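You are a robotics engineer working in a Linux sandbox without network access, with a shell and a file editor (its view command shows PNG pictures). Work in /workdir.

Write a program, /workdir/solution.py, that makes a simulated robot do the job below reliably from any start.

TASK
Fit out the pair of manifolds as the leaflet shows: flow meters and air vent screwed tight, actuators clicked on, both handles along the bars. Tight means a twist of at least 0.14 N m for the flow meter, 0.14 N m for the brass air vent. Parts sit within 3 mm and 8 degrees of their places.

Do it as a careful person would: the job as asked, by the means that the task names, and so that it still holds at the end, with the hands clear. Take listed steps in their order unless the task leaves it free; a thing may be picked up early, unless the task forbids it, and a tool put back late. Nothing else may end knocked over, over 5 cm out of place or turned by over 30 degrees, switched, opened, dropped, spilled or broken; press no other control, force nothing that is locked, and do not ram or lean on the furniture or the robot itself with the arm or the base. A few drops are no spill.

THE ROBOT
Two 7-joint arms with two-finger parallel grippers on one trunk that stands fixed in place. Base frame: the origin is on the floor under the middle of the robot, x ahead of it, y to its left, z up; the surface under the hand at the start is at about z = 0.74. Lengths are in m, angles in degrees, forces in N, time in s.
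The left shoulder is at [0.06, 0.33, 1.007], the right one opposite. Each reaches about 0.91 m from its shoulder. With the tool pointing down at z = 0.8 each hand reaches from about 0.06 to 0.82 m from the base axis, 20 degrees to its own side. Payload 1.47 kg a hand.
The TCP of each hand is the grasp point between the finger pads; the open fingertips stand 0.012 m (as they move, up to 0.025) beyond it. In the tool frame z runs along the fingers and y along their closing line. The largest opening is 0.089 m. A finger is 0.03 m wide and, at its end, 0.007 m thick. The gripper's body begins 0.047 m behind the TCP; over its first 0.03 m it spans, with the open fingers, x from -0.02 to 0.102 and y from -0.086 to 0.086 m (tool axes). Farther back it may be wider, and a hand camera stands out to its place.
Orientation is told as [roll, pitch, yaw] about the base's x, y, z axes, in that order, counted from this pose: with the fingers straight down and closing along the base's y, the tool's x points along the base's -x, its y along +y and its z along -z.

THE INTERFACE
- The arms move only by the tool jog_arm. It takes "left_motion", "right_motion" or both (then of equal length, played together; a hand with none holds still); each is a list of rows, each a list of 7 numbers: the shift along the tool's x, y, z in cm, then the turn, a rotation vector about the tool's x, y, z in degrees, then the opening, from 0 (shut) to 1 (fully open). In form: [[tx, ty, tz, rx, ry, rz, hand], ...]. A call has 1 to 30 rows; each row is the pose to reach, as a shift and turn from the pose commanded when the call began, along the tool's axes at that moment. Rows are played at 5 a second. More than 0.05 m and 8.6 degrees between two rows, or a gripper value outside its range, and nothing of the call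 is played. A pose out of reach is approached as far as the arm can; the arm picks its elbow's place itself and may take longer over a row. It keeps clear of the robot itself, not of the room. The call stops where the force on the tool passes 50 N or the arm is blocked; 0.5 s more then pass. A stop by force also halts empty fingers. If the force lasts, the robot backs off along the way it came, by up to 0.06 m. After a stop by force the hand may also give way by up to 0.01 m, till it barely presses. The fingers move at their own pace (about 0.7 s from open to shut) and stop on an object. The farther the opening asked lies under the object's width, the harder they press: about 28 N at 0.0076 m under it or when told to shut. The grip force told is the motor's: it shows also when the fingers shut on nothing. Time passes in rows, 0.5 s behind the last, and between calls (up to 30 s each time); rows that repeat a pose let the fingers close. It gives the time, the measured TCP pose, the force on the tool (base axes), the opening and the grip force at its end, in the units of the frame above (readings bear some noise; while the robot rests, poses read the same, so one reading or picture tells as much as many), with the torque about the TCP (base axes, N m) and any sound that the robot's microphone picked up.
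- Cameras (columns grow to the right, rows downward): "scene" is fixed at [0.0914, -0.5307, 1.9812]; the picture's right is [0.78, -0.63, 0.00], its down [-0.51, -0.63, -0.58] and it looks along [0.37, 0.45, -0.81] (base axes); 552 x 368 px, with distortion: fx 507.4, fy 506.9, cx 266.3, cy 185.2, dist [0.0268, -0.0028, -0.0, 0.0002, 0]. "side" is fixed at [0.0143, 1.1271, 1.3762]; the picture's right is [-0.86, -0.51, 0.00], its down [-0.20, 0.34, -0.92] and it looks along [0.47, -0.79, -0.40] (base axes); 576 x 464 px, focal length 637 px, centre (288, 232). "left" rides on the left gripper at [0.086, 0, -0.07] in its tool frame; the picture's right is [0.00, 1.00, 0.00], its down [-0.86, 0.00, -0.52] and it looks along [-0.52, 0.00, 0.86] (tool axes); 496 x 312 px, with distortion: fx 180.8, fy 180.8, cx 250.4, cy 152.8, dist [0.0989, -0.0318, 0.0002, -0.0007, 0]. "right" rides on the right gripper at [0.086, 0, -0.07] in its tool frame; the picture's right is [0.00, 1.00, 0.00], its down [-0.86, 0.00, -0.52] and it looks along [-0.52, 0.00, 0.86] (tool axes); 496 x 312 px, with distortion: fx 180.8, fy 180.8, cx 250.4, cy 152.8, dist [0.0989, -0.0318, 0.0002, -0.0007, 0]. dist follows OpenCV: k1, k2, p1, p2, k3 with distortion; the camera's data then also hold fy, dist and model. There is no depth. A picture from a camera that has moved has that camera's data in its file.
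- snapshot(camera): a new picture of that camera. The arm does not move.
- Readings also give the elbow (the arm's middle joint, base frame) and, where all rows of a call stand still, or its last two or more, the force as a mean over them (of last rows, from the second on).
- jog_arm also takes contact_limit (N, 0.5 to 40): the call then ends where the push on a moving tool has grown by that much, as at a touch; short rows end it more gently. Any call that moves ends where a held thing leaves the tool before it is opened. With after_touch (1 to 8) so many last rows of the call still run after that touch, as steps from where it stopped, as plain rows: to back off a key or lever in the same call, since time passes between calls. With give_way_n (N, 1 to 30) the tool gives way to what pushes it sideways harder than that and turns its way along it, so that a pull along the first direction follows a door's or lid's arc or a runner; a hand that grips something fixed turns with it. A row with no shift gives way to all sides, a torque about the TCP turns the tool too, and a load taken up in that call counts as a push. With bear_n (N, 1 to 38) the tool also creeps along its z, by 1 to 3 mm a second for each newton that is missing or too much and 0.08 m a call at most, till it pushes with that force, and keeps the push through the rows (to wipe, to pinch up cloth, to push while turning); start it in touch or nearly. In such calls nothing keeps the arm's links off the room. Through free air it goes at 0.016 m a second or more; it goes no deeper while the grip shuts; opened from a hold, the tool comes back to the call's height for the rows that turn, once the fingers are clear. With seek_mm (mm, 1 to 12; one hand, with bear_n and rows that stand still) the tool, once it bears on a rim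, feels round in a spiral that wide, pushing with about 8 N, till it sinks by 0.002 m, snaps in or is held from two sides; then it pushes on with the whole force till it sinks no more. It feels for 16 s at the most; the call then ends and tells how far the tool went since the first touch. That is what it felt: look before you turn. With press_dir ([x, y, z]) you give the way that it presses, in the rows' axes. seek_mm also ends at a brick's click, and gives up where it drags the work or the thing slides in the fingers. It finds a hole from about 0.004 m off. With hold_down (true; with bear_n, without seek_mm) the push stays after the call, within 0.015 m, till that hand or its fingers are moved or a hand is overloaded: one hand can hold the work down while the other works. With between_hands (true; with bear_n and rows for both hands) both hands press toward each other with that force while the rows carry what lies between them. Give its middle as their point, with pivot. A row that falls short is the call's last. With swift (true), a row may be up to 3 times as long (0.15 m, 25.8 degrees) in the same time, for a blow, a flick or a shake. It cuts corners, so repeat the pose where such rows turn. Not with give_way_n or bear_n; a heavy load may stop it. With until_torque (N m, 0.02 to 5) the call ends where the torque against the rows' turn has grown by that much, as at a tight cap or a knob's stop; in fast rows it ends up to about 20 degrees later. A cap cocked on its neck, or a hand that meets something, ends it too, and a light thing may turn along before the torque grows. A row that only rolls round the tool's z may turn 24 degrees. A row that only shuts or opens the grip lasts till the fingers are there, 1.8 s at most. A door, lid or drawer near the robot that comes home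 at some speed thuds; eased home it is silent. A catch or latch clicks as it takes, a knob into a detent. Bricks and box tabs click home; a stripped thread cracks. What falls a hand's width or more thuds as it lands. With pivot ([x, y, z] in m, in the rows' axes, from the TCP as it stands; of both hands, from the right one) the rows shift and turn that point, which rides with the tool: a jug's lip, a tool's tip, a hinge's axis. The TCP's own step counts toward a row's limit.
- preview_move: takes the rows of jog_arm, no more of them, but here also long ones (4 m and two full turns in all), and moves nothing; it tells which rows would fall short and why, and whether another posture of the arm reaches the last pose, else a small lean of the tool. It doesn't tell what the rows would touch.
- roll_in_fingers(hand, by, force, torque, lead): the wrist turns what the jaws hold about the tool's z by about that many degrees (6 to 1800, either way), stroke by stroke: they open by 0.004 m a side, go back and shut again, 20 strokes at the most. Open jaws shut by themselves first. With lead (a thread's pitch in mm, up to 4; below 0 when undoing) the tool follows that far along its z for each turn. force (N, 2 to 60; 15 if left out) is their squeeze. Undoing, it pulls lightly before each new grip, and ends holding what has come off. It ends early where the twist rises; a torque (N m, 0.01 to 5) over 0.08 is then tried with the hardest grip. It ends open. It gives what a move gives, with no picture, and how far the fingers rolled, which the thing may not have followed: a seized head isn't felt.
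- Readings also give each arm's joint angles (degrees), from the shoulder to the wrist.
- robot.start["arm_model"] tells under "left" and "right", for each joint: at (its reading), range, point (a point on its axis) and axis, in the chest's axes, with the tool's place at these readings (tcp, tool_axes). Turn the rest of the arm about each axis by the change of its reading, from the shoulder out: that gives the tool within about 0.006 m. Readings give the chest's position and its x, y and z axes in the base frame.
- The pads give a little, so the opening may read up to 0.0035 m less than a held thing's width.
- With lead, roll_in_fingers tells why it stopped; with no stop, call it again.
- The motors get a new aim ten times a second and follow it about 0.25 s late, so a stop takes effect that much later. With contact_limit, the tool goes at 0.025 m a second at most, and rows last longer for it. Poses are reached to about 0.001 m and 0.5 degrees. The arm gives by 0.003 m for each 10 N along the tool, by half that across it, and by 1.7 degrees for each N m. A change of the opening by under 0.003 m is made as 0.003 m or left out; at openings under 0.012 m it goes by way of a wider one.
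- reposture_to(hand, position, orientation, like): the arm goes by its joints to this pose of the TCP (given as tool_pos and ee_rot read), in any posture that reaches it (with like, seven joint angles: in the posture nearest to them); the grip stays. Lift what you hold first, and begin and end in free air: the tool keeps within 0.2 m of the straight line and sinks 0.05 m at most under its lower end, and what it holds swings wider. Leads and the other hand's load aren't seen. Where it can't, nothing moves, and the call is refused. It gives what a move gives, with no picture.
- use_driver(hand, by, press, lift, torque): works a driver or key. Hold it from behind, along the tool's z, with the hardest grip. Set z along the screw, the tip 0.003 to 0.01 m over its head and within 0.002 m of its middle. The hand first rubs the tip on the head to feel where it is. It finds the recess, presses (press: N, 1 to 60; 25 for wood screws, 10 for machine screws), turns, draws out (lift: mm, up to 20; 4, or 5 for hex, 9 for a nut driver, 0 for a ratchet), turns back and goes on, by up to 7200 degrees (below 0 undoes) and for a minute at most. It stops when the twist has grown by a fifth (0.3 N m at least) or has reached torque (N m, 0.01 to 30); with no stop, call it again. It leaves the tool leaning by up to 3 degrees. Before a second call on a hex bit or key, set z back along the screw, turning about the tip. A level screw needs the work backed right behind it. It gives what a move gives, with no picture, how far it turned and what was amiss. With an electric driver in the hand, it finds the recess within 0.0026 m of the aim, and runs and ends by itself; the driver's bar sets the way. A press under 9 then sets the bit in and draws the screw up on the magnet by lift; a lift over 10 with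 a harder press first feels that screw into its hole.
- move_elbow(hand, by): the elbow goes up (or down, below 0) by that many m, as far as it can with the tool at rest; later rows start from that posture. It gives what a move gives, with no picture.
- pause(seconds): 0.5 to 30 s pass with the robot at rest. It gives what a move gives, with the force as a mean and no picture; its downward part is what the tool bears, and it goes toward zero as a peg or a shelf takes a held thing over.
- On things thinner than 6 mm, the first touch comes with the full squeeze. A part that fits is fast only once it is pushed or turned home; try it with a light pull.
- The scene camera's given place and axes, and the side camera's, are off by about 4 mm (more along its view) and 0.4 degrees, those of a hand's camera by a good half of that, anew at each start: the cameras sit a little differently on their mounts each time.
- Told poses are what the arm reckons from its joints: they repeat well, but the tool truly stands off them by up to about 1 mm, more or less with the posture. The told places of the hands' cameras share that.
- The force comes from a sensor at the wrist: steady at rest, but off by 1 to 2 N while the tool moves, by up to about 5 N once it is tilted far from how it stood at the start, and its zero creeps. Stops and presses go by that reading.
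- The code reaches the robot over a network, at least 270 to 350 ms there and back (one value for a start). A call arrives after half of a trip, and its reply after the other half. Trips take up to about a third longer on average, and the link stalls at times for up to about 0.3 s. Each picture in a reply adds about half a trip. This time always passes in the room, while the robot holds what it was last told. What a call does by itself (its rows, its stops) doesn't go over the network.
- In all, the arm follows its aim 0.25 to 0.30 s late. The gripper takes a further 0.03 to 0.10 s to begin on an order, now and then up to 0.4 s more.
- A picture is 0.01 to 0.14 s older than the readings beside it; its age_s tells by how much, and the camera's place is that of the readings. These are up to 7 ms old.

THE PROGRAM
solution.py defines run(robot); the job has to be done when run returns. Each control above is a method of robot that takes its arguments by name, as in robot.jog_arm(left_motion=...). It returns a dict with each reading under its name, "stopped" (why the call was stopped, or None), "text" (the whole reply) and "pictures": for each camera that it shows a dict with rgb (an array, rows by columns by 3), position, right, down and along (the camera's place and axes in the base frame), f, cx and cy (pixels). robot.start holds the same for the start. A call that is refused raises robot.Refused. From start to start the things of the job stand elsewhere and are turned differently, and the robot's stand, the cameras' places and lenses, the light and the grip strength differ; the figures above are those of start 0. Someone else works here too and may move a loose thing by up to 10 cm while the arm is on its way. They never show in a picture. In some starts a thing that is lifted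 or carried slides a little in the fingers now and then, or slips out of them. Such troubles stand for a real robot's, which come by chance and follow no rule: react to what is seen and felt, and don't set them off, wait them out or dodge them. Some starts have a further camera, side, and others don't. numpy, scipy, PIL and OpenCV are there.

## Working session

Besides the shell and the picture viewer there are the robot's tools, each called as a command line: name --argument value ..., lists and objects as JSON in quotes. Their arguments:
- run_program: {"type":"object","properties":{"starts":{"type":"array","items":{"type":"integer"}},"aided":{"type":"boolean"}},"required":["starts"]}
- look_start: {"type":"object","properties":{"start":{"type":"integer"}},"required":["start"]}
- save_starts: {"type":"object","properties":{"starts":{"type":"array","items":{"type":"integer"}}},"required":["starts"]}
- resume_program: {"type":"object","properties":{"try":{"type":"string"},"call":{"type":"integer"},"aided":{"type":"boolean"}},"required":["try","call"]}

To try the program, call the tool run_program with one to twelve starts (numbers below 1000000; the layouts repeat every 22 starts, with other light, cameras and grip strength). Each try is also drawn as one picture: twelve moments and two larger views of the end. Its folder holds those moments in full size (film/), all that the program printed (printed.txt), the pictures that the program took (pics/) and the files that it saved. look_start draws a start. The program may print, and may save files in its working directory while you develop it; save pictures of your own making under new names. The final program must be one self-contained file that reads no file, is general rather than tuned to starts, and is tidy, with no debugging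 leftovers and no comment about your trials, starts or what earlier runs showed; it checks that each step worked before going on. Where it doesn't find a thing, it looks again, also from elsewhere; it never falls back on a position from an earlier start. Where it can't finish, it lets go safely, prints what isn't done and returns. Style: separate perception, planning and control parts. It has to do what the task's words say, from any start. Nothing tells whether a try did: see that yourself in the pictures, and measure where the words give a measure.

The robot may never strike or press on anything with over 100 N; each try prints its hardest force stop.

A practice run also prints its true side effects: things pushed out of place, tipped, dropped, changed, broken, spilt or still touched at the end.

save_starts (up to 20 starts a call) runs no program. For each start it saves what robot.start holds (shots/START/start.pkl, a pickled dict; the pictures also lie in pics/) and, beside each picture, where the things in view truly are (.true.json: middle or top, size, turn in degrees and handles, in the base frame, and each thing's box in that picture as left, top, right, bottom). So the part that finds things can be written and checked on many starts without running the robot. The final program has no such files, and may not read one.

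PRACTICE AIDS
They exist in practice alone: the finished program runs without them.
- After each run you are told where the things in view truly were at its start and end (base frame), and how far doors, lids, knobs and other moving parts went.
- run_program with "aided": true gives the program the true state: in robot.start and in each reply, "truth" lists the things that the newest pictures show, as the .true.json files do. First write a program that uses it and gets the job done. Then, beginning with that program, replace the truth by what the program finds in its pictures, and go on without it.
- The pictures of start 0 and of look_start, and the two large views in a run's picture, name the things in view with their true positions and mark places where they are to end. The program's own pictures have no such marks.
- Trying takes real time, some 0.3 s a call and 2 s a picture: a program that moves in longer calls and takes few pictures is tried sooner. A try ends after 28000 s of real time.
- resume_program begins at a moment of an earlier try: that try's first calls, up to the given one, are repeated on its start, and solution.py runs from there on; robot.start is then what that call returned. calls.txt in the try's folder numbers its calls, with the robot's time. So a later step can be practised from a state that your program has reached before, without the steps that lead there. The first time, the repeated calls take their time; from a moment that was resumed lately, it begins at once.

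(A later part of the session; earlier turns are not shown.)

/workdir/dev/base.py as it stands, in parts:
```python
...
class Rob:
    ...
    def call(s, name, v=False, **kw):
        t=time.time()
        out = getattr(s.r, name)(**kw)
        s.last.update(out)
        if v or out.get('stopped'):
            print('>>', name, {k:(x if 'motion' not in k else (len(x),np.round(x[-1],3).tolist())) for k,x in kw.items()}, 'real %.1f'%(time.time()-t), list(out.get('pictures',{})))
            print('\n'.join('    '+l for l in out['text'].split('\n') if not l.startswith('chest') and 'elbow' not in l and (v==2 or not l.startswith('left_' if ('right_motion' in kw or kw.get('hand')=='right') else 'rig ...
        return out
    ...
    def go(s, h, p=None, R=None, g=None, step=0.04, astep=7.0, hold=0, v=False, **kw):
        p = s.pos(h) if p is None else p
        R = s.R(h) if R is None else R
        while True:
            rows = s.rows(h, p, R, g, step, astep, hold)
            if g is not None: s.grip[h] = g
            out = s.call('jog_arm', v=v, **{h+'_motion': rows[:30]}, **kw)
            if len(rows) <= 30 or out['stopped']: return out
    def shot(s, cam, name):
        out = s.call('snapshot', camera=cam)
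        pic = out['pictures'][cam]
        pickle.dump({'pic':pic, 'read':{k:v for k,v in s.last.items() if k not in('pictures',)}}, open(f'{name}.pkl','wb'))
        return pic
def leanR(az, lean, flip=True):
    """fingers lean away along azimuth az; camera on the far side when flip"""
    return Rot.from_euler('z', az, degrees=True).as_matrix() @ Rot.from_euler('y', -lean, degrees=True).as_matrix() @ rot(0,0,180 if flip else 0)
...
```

View /workdir/v/a.png

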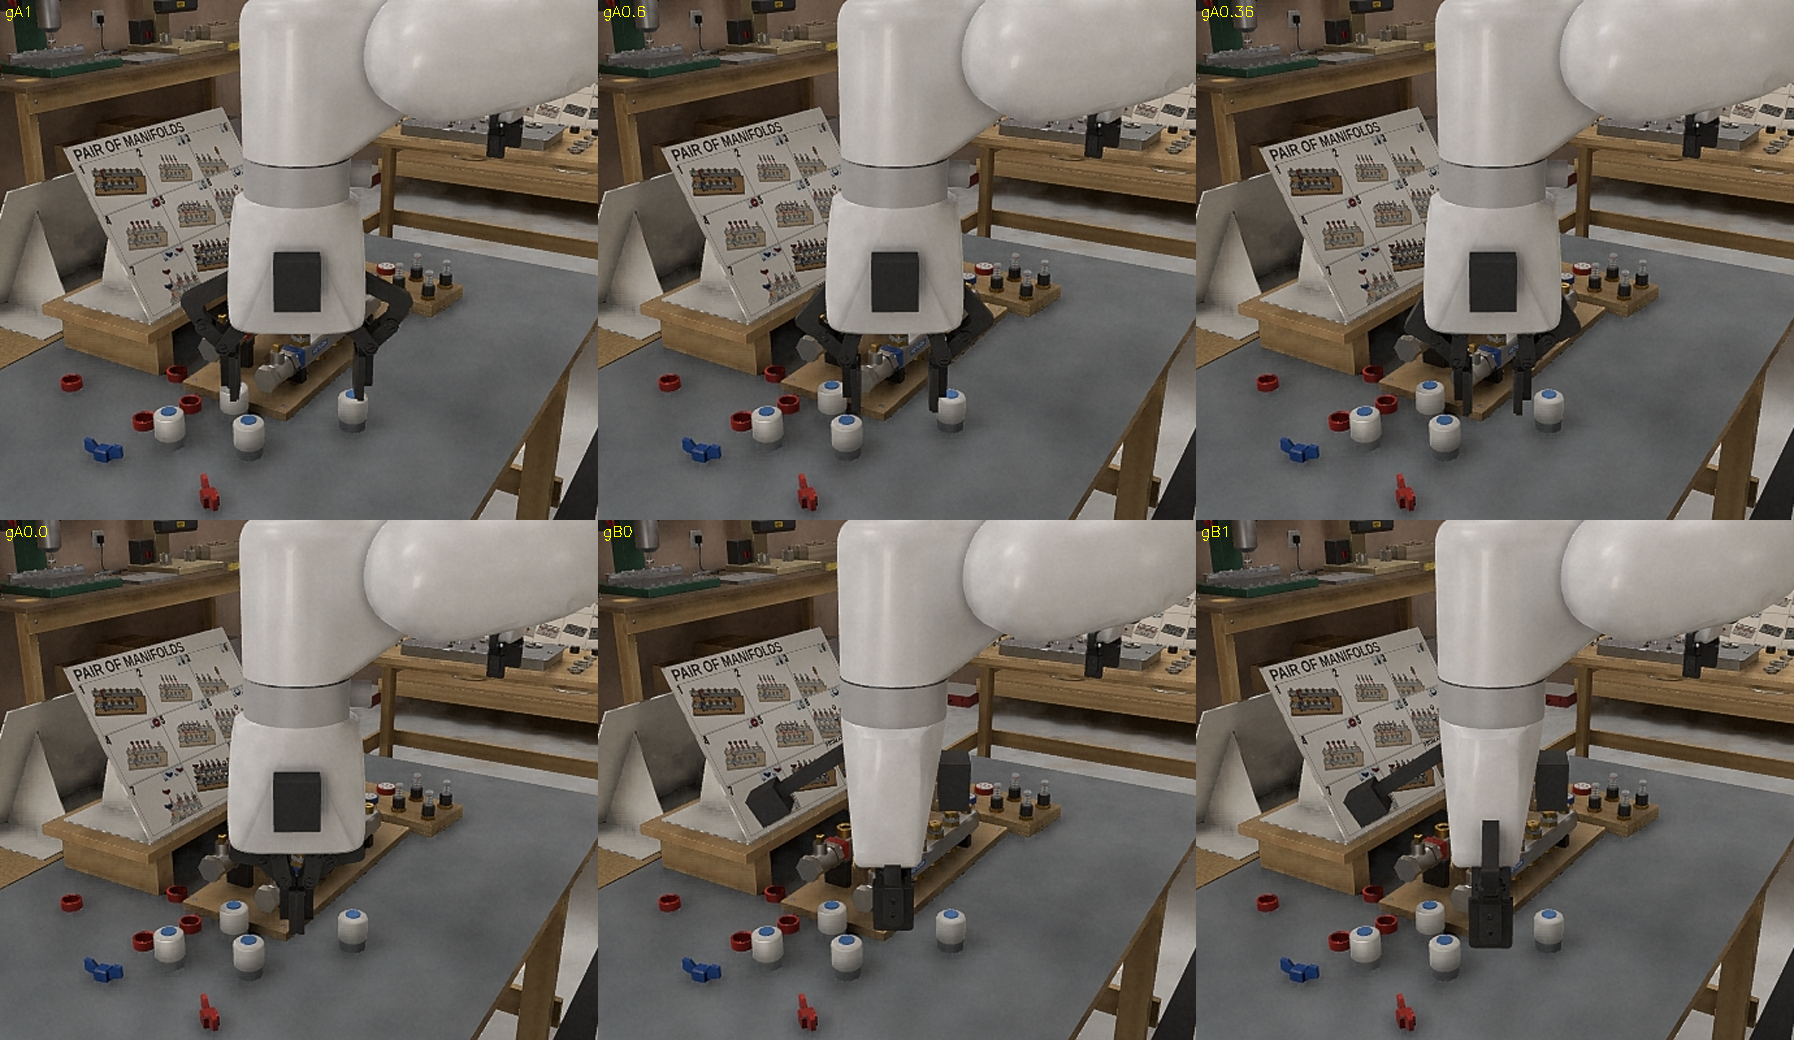

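View /workdir/v/b.png

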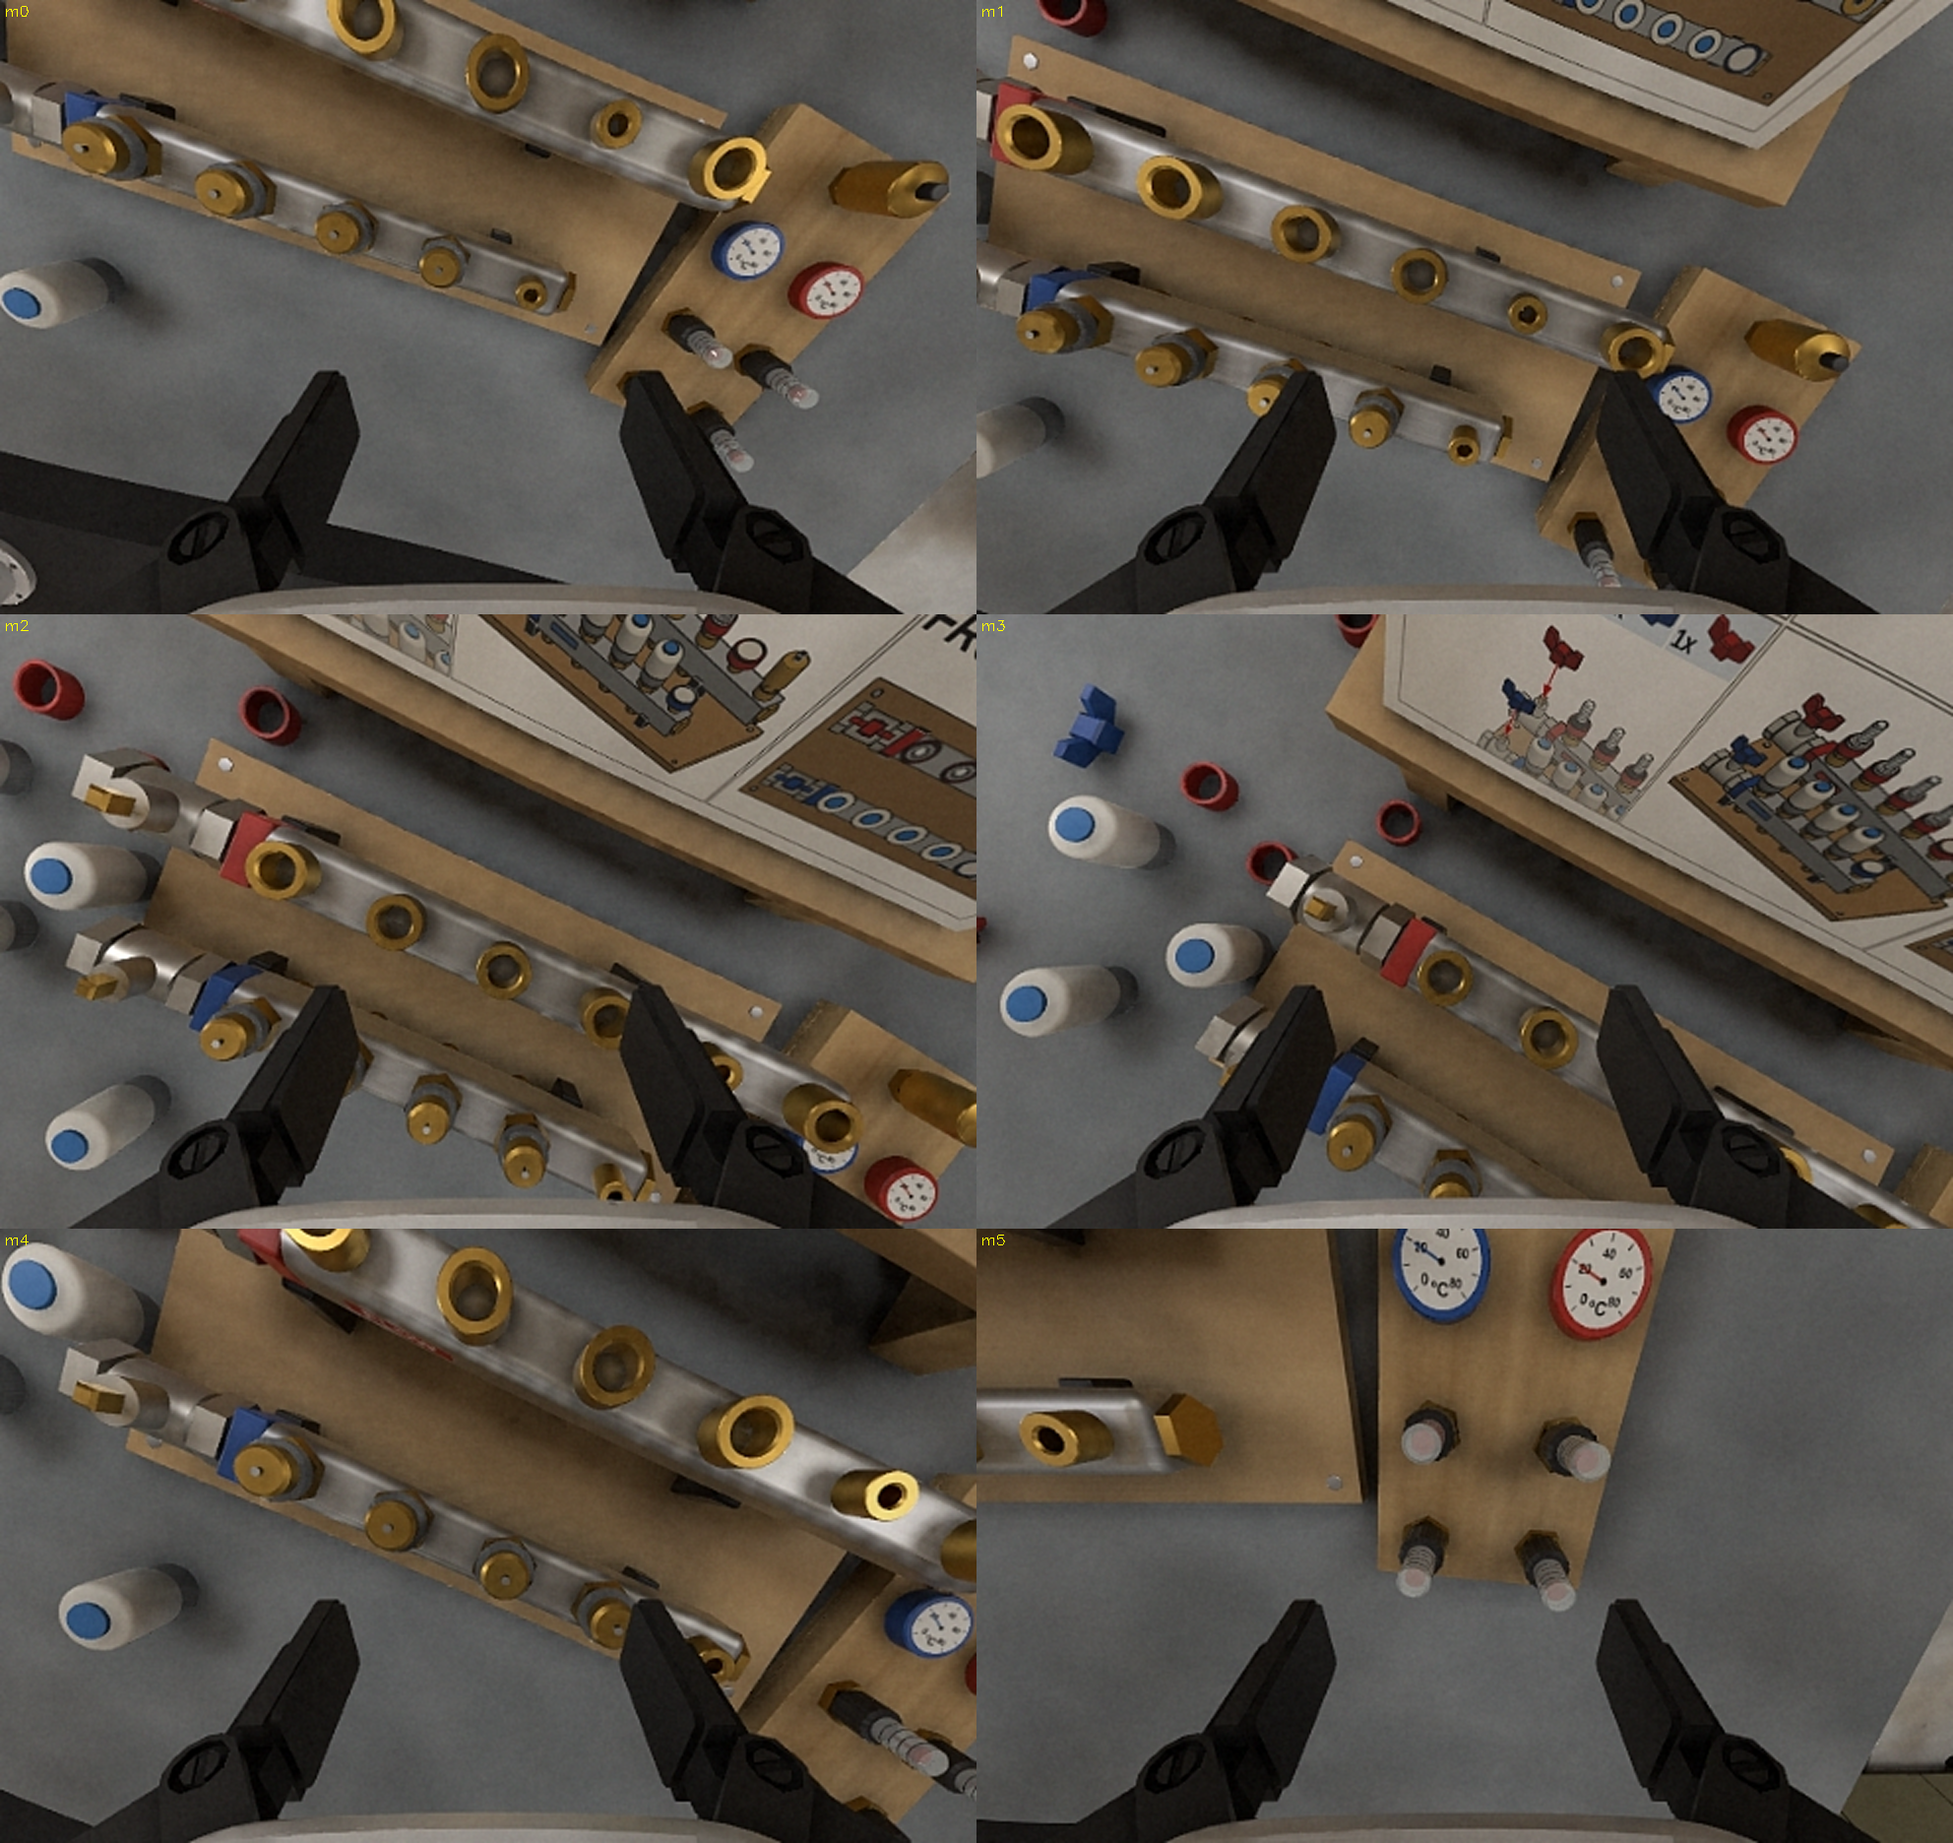

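View /workdir/v/c.png

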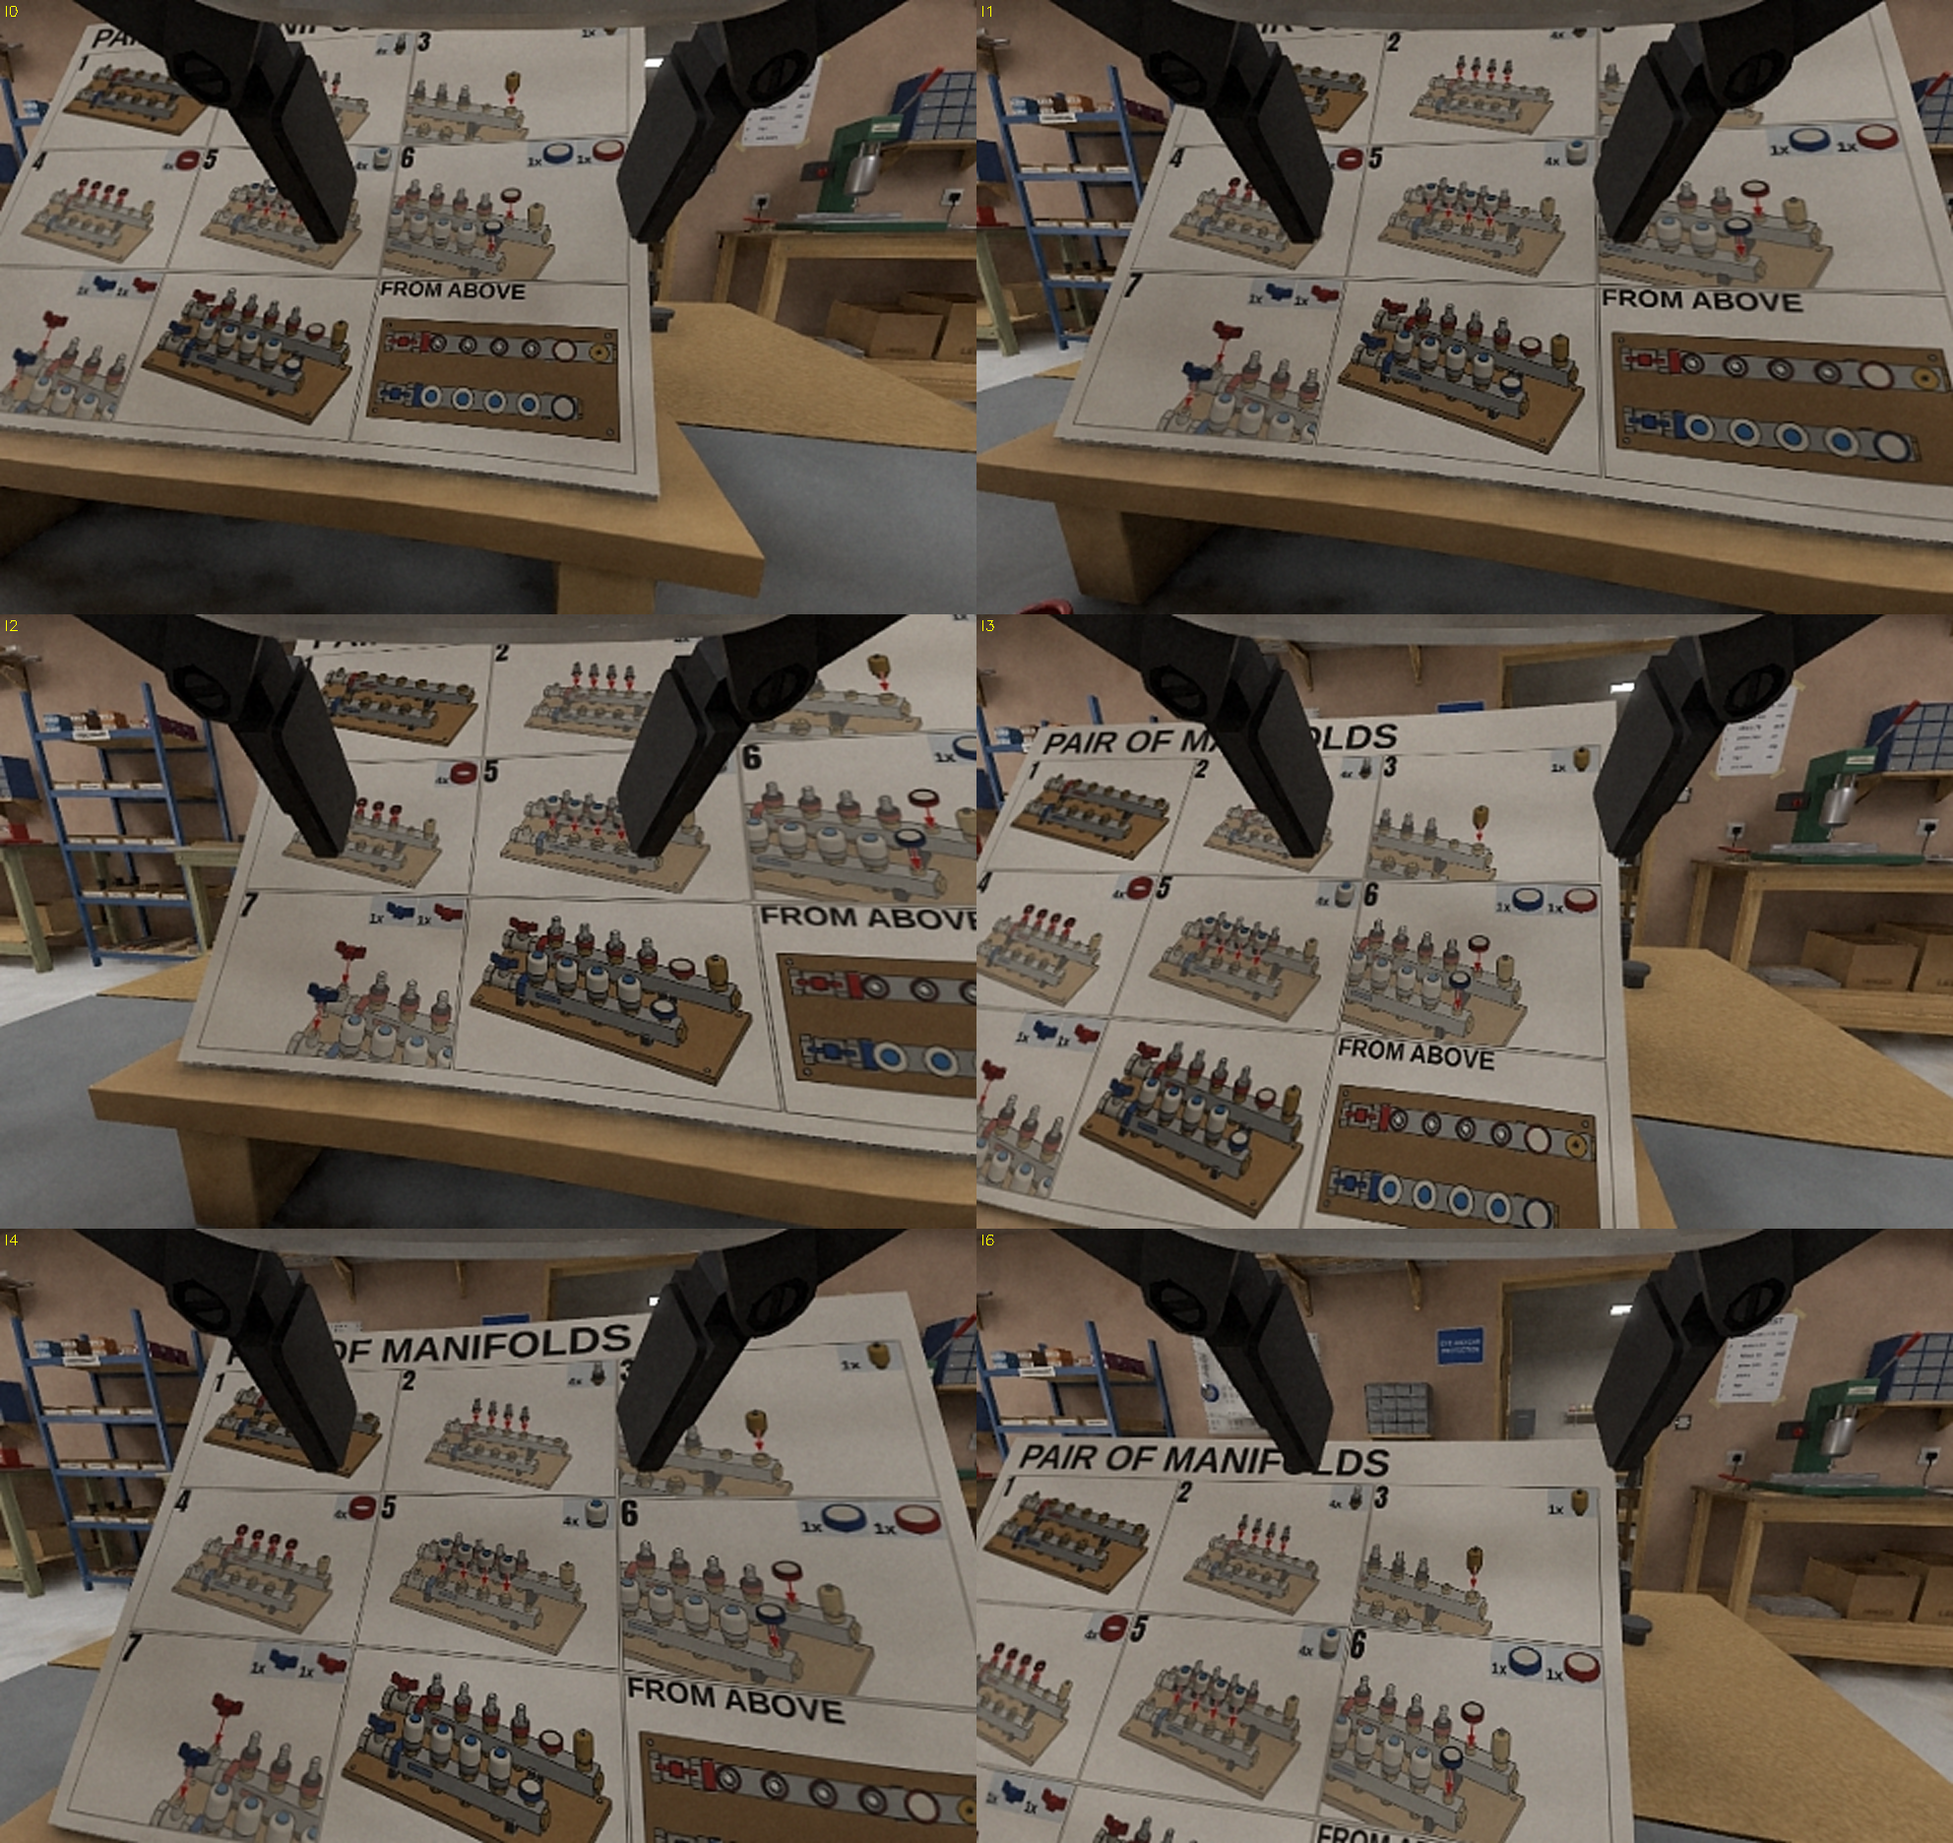

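View /workdir/v/d.png

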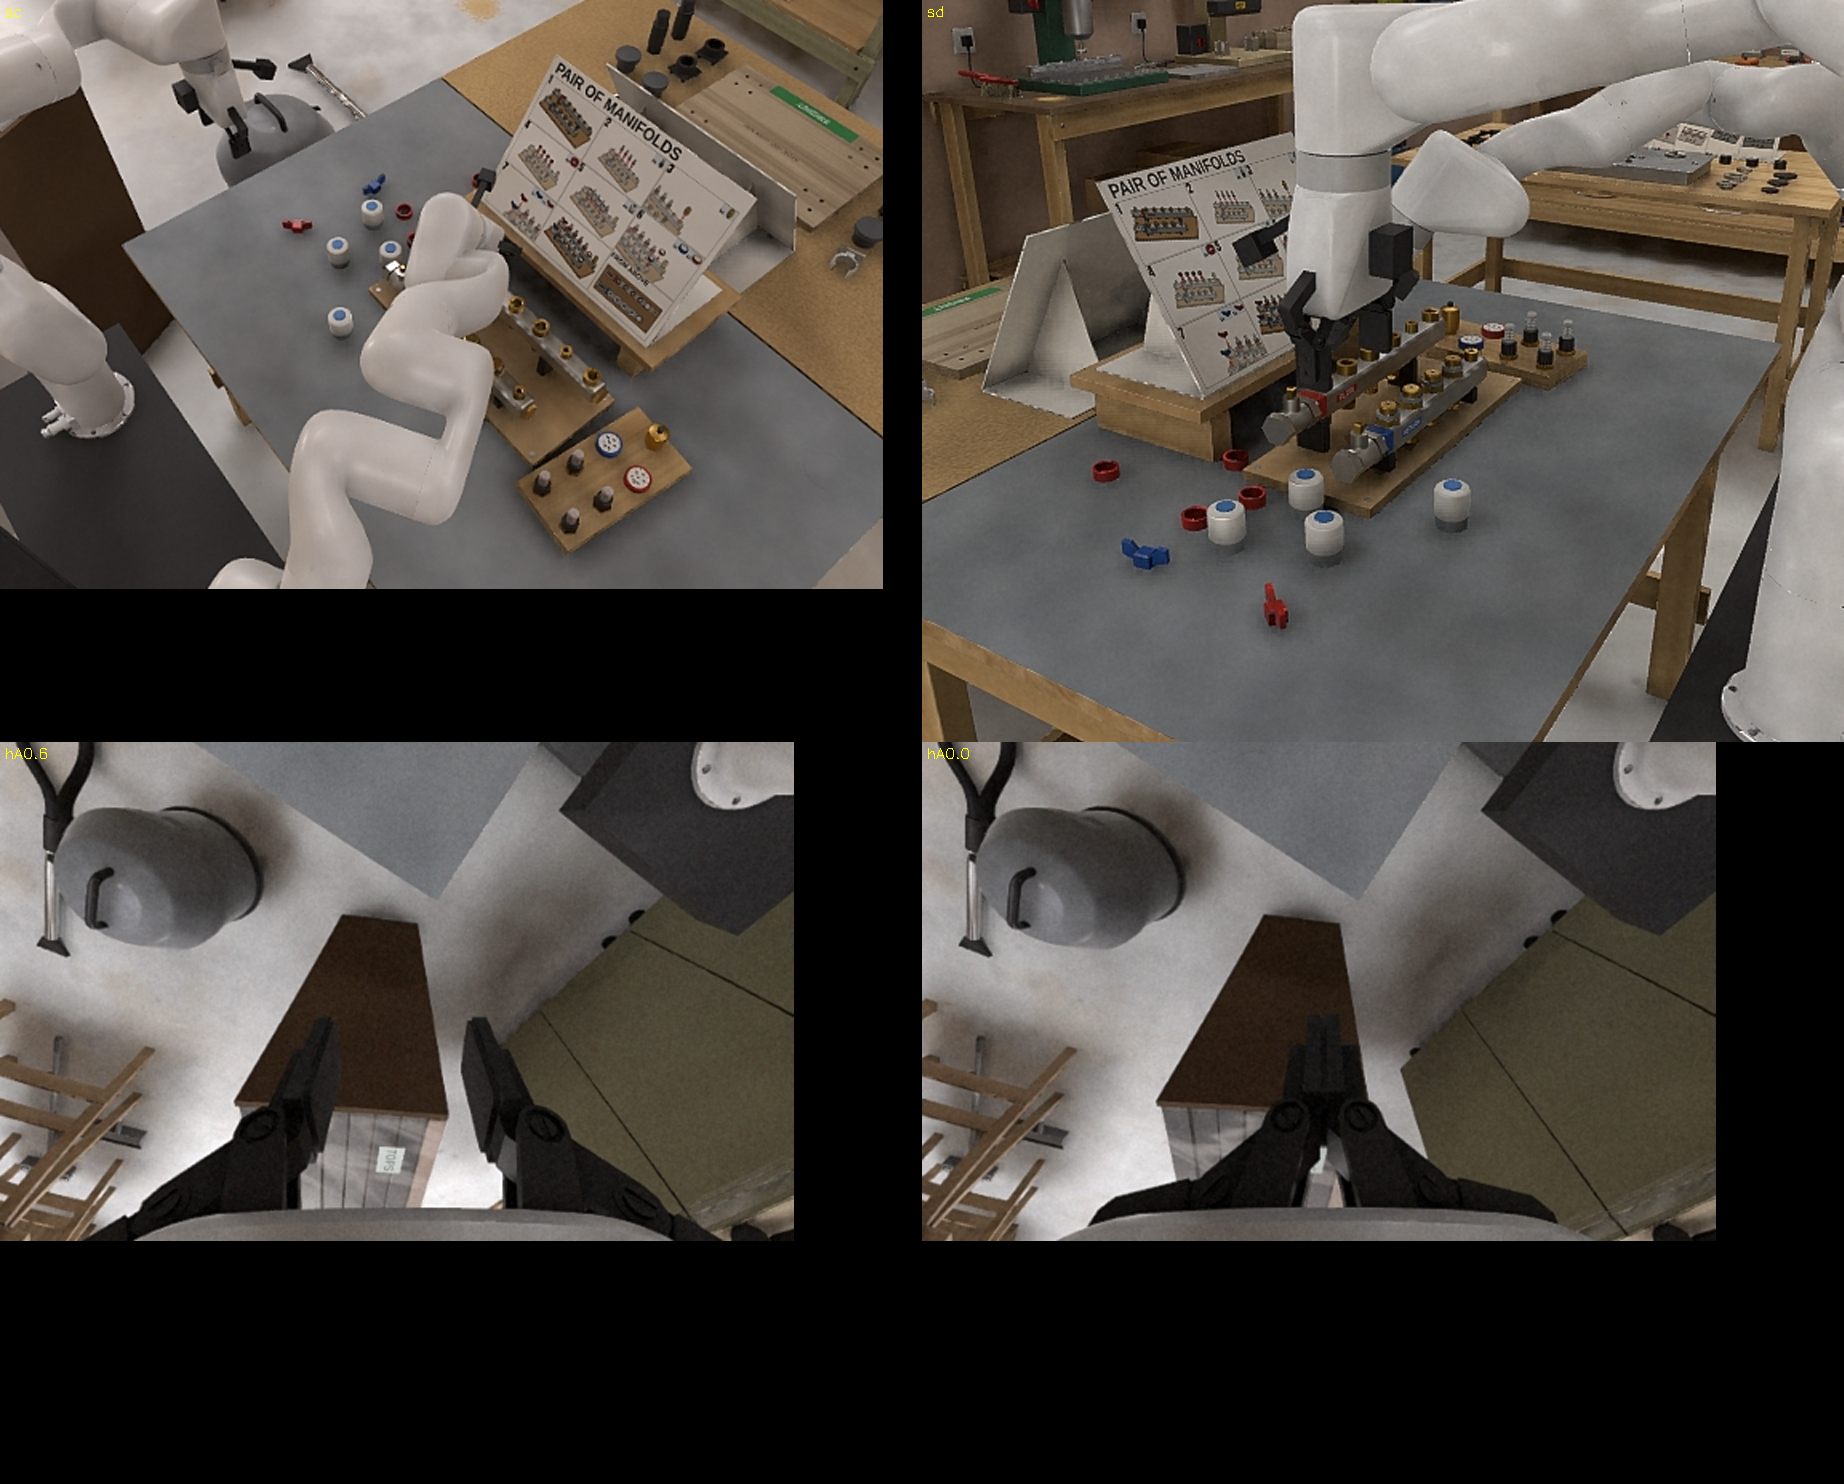

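```bash
cd /workdir; cat >> dev/base.py <<'E'
def tipz(w): return 0.012 + np.sqrt(0.055**2-(w/2-0.0089)**2) - 0.04204
def home(b,h):
    b.call('reposture_to', hand=h, position=[0.42,0.42 if h=='left' else -0.42,1.03], orientation=[0,0,180], like=[0,0,0,105,0,75,0])
def things(robot,name): return [t for t in robot.start['truth'] if t['name']==name]
E
cat > dev/e3.py <<'E'
def run(robot):
    b = Rob(robot)
    home(b,'left'); home(b,'right')
    for h,s in (('right',-1),('left',1)):
        k=0
        for (x,y,z,az,lean) in [(0.58,0.1,1.02,-20,25),(0.63,0.08,0.93,-20,0),(0.63,0.08,0.93,70,0),(0.63,0.08,0.93,-110,0),(0.70,0.1,0.90,-20,20),(0.70,0.0,0.90,-25,30),(0.60,0.1,0.89,-20,15),(0.64,0.19,0.89,-20,15)]:
            b.go(h,[x,s*y,z],leanR(az*s,lean))
            b.shot(h,f'{h}_m{k}'); k+=1
        b.go(h,[0.6,s*0.2,0.97]); home(b,h)
    def show(h,name,zc):
        o='left' if h=='right' else 'right'; s=1 if o=='left' else -1
        Rh=leanR(s*-60,0); P=np.array([0.5,0,1.05])
        b.go(h,P+[0,0,zc],Rh,v=1); b.shot(h,name+'_own')
        for k,lean in enumerate((70,115)):
            R=leanR(-s*60,lean)
            tgt=P-R@np.array([0.07,0,0.035])
            if k==0: b.go(o,tgt-R[:,2]*0.1,R)
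            b.go(o,tgt,R); b.shot(o,f'{name}_{k}')
        b.go(o,tgt-R[:,2]*0.1,leanR(-s*60,70)); home(b,o)
    def pick(h,name,xy,ztip,w,az=0,zc=0.02):
        R=leanR(az,0); z=ztip+tipz(w); g=(w+0.02)/0.0887
        b.go(h,[*xy,0.93],R,g=g); b.go(h,[*xy,z+0.05],R); b.shot(h,name+'_pre'); b.go(h,[*xy,z],R,step=0.01,contact_limit=8)
        b.go(h,g=0,hold=4,v=1); b.shot(h,name+'_grip')
        b.go(h,[*xy,z+0.04],R,step=0.01,v=1); b.go(h,[*xy,1.0],R)
        show(h,name,zc)
        b.go(h,[*xy,0.95],R); b.go(h,[*xy,z+0.03],R); b.go(h,[*xy,z],R,step=0.005,contact_limit=6,v=1); b.go(h,g=g,hold=3); b.go(h,[*xy,0.95],R); home(b,h)
    pick('right','flow',things(robot,'flow meter')[0]['centre'][:2],0.774,0.022)
    pick('right','thermo',things(robot,'red thermometer')[0]['centre'][:2],0.767,0.042)
    bl=np.array(things(robot,'blue thermometer')[0]['centre'][:2]); rd=np.array(things(robot,'red thermometer')[0]['centre'][:2]); u=(rd-bl)/0.07; v=np.array([-u[1],u[0]])
    pick('right','vent',(bl+rd)/2+v*0.07,0.78,0.028)
    pick('left','ring',things(robot,'red lock ring')[1]['centre'][:2],0.744,0.032,az=-40)
    pick('left','act',things(robot,'valve actuator')[1]['centre'][:2],0.765,0.042,zc=0.03)
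    t=things(robot,'red butterfly handle')[0]
    pick('left','handle',t['centre'][:2],0.744,0.02,az=t['yaw'])
E
cat dev/base.py dev/e3.py > solution.py
```

```text
(no output)
```

run_program --starts '[0]' --aided true

```text
start 0: the program ran to its end; ended at 353 s after 176 calls; force stops 0; side effects: pressed on manifold table with the arm or base; picture: runs/006_start0/film.png
truly, at the start (base frame, m): red lock ring middle [0.703, 0.276, 0.747], turned -96.0 degrees; red lock ring middle [0.731, 0.348, 0.747], turned -91.0 degrees; red lock ring middle [0.781, 0.209, 0.747], turned -95.0 degrees; red lock ring middle [0.906, 0.318, 0.747], turned -67.0 degrees; red thermometer middle [0.667, -0.339, 0.764], turned -96.0 degrees; red butterfly handle middle [0.542, 0.448, 0.752], turned -39.0 degrees; blue thermometer middle [0.674, -0.269, 0.764], turned -96.0 degrees; blue butterfly handle middle [0.724, 0.44, 0.752], turned 9.0 degrees; flow meter middle [0.54, -0.254, 0.785], turned -96.0 degrees; valve actuator middle [0.471, 0.195, 0.766], turned -103.0 degrees; flow meter middle [0.605, -0.261, 0.785], turned -81.0 degrees; valve actuator middle [0.561, 0.33, 0.766], turned -62.0 degrees; flow meter middle [0.532, -0.324, 0.785], turned -66.0 degrees; valve actuator middle [0.633, 0.261, 0.766], turned -73.0 degrees; flow meter middle [0.597, -0.331, 0.785], turned -51.0 degrees; valve actuator middle [0.668, 0.368, 0.766], turned -113.0 degrees
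truly, at the end (base frame, m): red lock ring middle [0.703, 0.276, 0.747], turned -96.0 degrees; red lock ring middle [0.732, 0.348, 0.747], turned -91.0 degrees; red lock ring middle [0.781, 0.209, 0.747], turned -95.0 degrees; red lock ring middle [0.906, 0.318, 0.747], turned -67.0 degrees; red thermometer middle [0.667, -0.34, 0.764], turned -97.0 degrees; red butterfly handle middle [0.542, 0.448, 0.752], turned -39.0 degrees; blue thermometer middle [0.674, -0.269, 0.764], turned -96.0 degrees; blue butterfly handle middle [0.724, 0.44, 0.752], turned 9.0 degrees; flow meter middle [0.539, -0.254, 0.785], turned -97.0 degrees; valve actuator middle [0.471, 0.195, 0.766], turned -103.0 degrees; flow meter middle [0.605, -0.261, 0.785], turned -81.0 degrees; valve actuator middle [0.554, 0.334, 0.766], turned -36.0 degrees; flow meter middle [0.532, -0.324, 0.785], turned -66.0 degrees; valve actuator middle [0.633, 0.261, 0.766], turned -73.0 degrees; flow meter middle [0.597, -0.331, 0.785], turned -51.0 degrees; valve actuator middle [0.668, 0.368, 0.766], turned -113.0 degrees
2.8, 3.3, 33.9, -55.5]
    left joints allow a turn about the tool's z of: [160.0, -270.0]
    hardest press of base, trunk or arm so far: 168 N
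    stops so far: 5
>> jog_arm {'left_motion': (5, [0.062, 0.006, -4.025, -0.2, -0.101, -0.4, 0.0])} real 1.9 []
    time: 319.3
    left_tool_pos: [0.5422, 0.448, 0.8092]
    left_ee_rot: [0.2, -0.4, 141.1]
    left_ft_force: [0.0, 0.3, -0.1]
    left_wrist_torque: [-0.03, -0.02, 0.0]
    left_opening: 0.0201
    left_grasp_force: 27.2
    left_joint angles: [-8.6, 18.5, -5.2, 121.5, 2.4, 40.5, -54.3]
    left joints allow a turn about the tool's z of: [130.0, -270.0]
    hardest press of base, trunk or arm so far: 168 N
    stops so far: 5
>> jog_arm {'left_motion': (15, [24.875, 37.541, -7.061, -0.099, 0.234, -98.8, 0.0])} real 4.4 []
    time: 325.0
    left_tool_pos: [0.4998, -0.0005, 1.0704]
    left_ee_rot: [0.6, 0.2, -120.3]
    left_ft_force: [0.2, 0.3, 0.0]
    left_wrist_torque: [-0.03, 0.01, 0.0]
    left_opening: 0.0201
    left_grasp_force: 27.8
    left_joint angles: [22.1, 14.8, 18.0, 82.2, -4.8, 83.2, 99.8]
    left joints allow a turn about the tool's z of: [300.0, -80.0]
    hardest press of base, trunk or arm so far: 168 N
    stops so far: 5
>> jog_arm {'right_motion': (7, [-0.466, -0.079, 5.983, 0.04, 45.198, 0.285, 0.541])} real 2.3 []
    time: 333.6
    right_tool_pos: [0.4955, -0.0093, 0.9789]
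    right_ee_rot: [-180.0, 72.1, 59.8]
    right_ft_force: [1.3, 0.1, 1.0]
    right_wrist_torque: [-0.11, 0.0, 0.16]
    right_opening: 0.0476
    right_grasp_force: 0.1
    right_joint angles: [124.8, -114.3, -108.9, 143.6, -49.3, -30.8, -77.1]
    right joints allow a turn about the tool's z of: [250.0, -160.0]
    the right forearm leant on something, up to 51 N
    hardest press of base, trunk or arm so far: 168 N
    stops so far: 6
    stopped in row 7 (right hand): the arm was blocked (forearm on something outside); the commanded pose is now the measured one
>> jog_arm {'left_motion': (6, [0.002, -0.041, 2.985, 0.1, 0.1, 0.0, 0.0]), 'contact_limit': 6} real 2.0 []
    time: 347.2
    left_tool_pos: [0.5419, 0.4478, 0.7688]
    left_ee_rot: [0.2, -0.1, 141.0]
    left_ft_force: [0.3, -0.1, 0.4]
    left_wrist_torque: [0.03, 0.02, 0.01]
    left_opening: 0.0201
    left_grasp_force: 28.1
    left_joint angles: [-9.7, 23.4, -4.0, 122.5, 2.9, 34.5, -54.8]
    left joints allow a turn about the tool's z of: [160.0, -270.0]
    hardest press of base, trunk or arm so far: 168 N
    stops so far: 6
```

```bash
cd /workdir; R=runs/006_start0; grep -E ">>|opening|grasp_force|stopped|leant" $R/printed.txt | cut -c1-150 | grep -B3 -E "stopped|grasp_force: 2" | grep -vE "^--" | grep -E "stopped|opening" | uniq | head -60; python3 dev/mont.py v/a.png $R/{flow,thermo,vent,ring,act,handle}_{0,1}.pkl -c 4 -s 2 --crop 130 0 370 220;  python3 dev/mont.py v/b.png $R/{flow,thermo,vent,ring,act,handle}_{own,pre}.pkl -c 4 -s 2 --crop 130 90 370 310
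```

```text
    right_opening: 0.0245
    left_opening: 0.0887
    stopped in row 7 (left hand): the arm was blocked (forearm on something outside); the commanded pose is now the measured one
    right_opening: 0.0245
    right_opening: 0.0417
    left_opening: 0.0887
    stopped in row 7 (left hand): the arm was blocked (forearm on something outside); the commanded pose is now the measured one
    right_opening: 0.0417
    right_opening: 0.0316
    left_opening: 0.0887
    stopped in row 7 (left hand): the arm was blocked (forearm on something outside); the commanded pose is now the measured one
    right_opening: 0.0316
    left_opening: 0.0332
    right_opening: 0.0476
    stopped in row 7 (right hand): the arm was blocked (forearm on something outside); the commanded pose is now the measured one
    left_opening: 0.0332
    left_opening: 0.0411
    right_opening: 0.0476
    stopped in row 7 (right hand): the arm was blocked (forearm on something outside); the commanded pose is now the measured one
    left_opening: 0.0
    stopped in row 4 (left hand): the held thing left the tool; the commanded pose is now the measured one
    left_opening: 0.0
    stopped in row 3 (left hand): the force on the tool changed by as much as was asked; the commanded pose now lies on the row's line, as far along a
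    left_opening: 0.0201
    right_opening: 0.0476
    stopped in row 7 (right hand): the arm was blocked (forearm on something outside); the commanded pose is now the measured one
    left_opening: 0.0201
```

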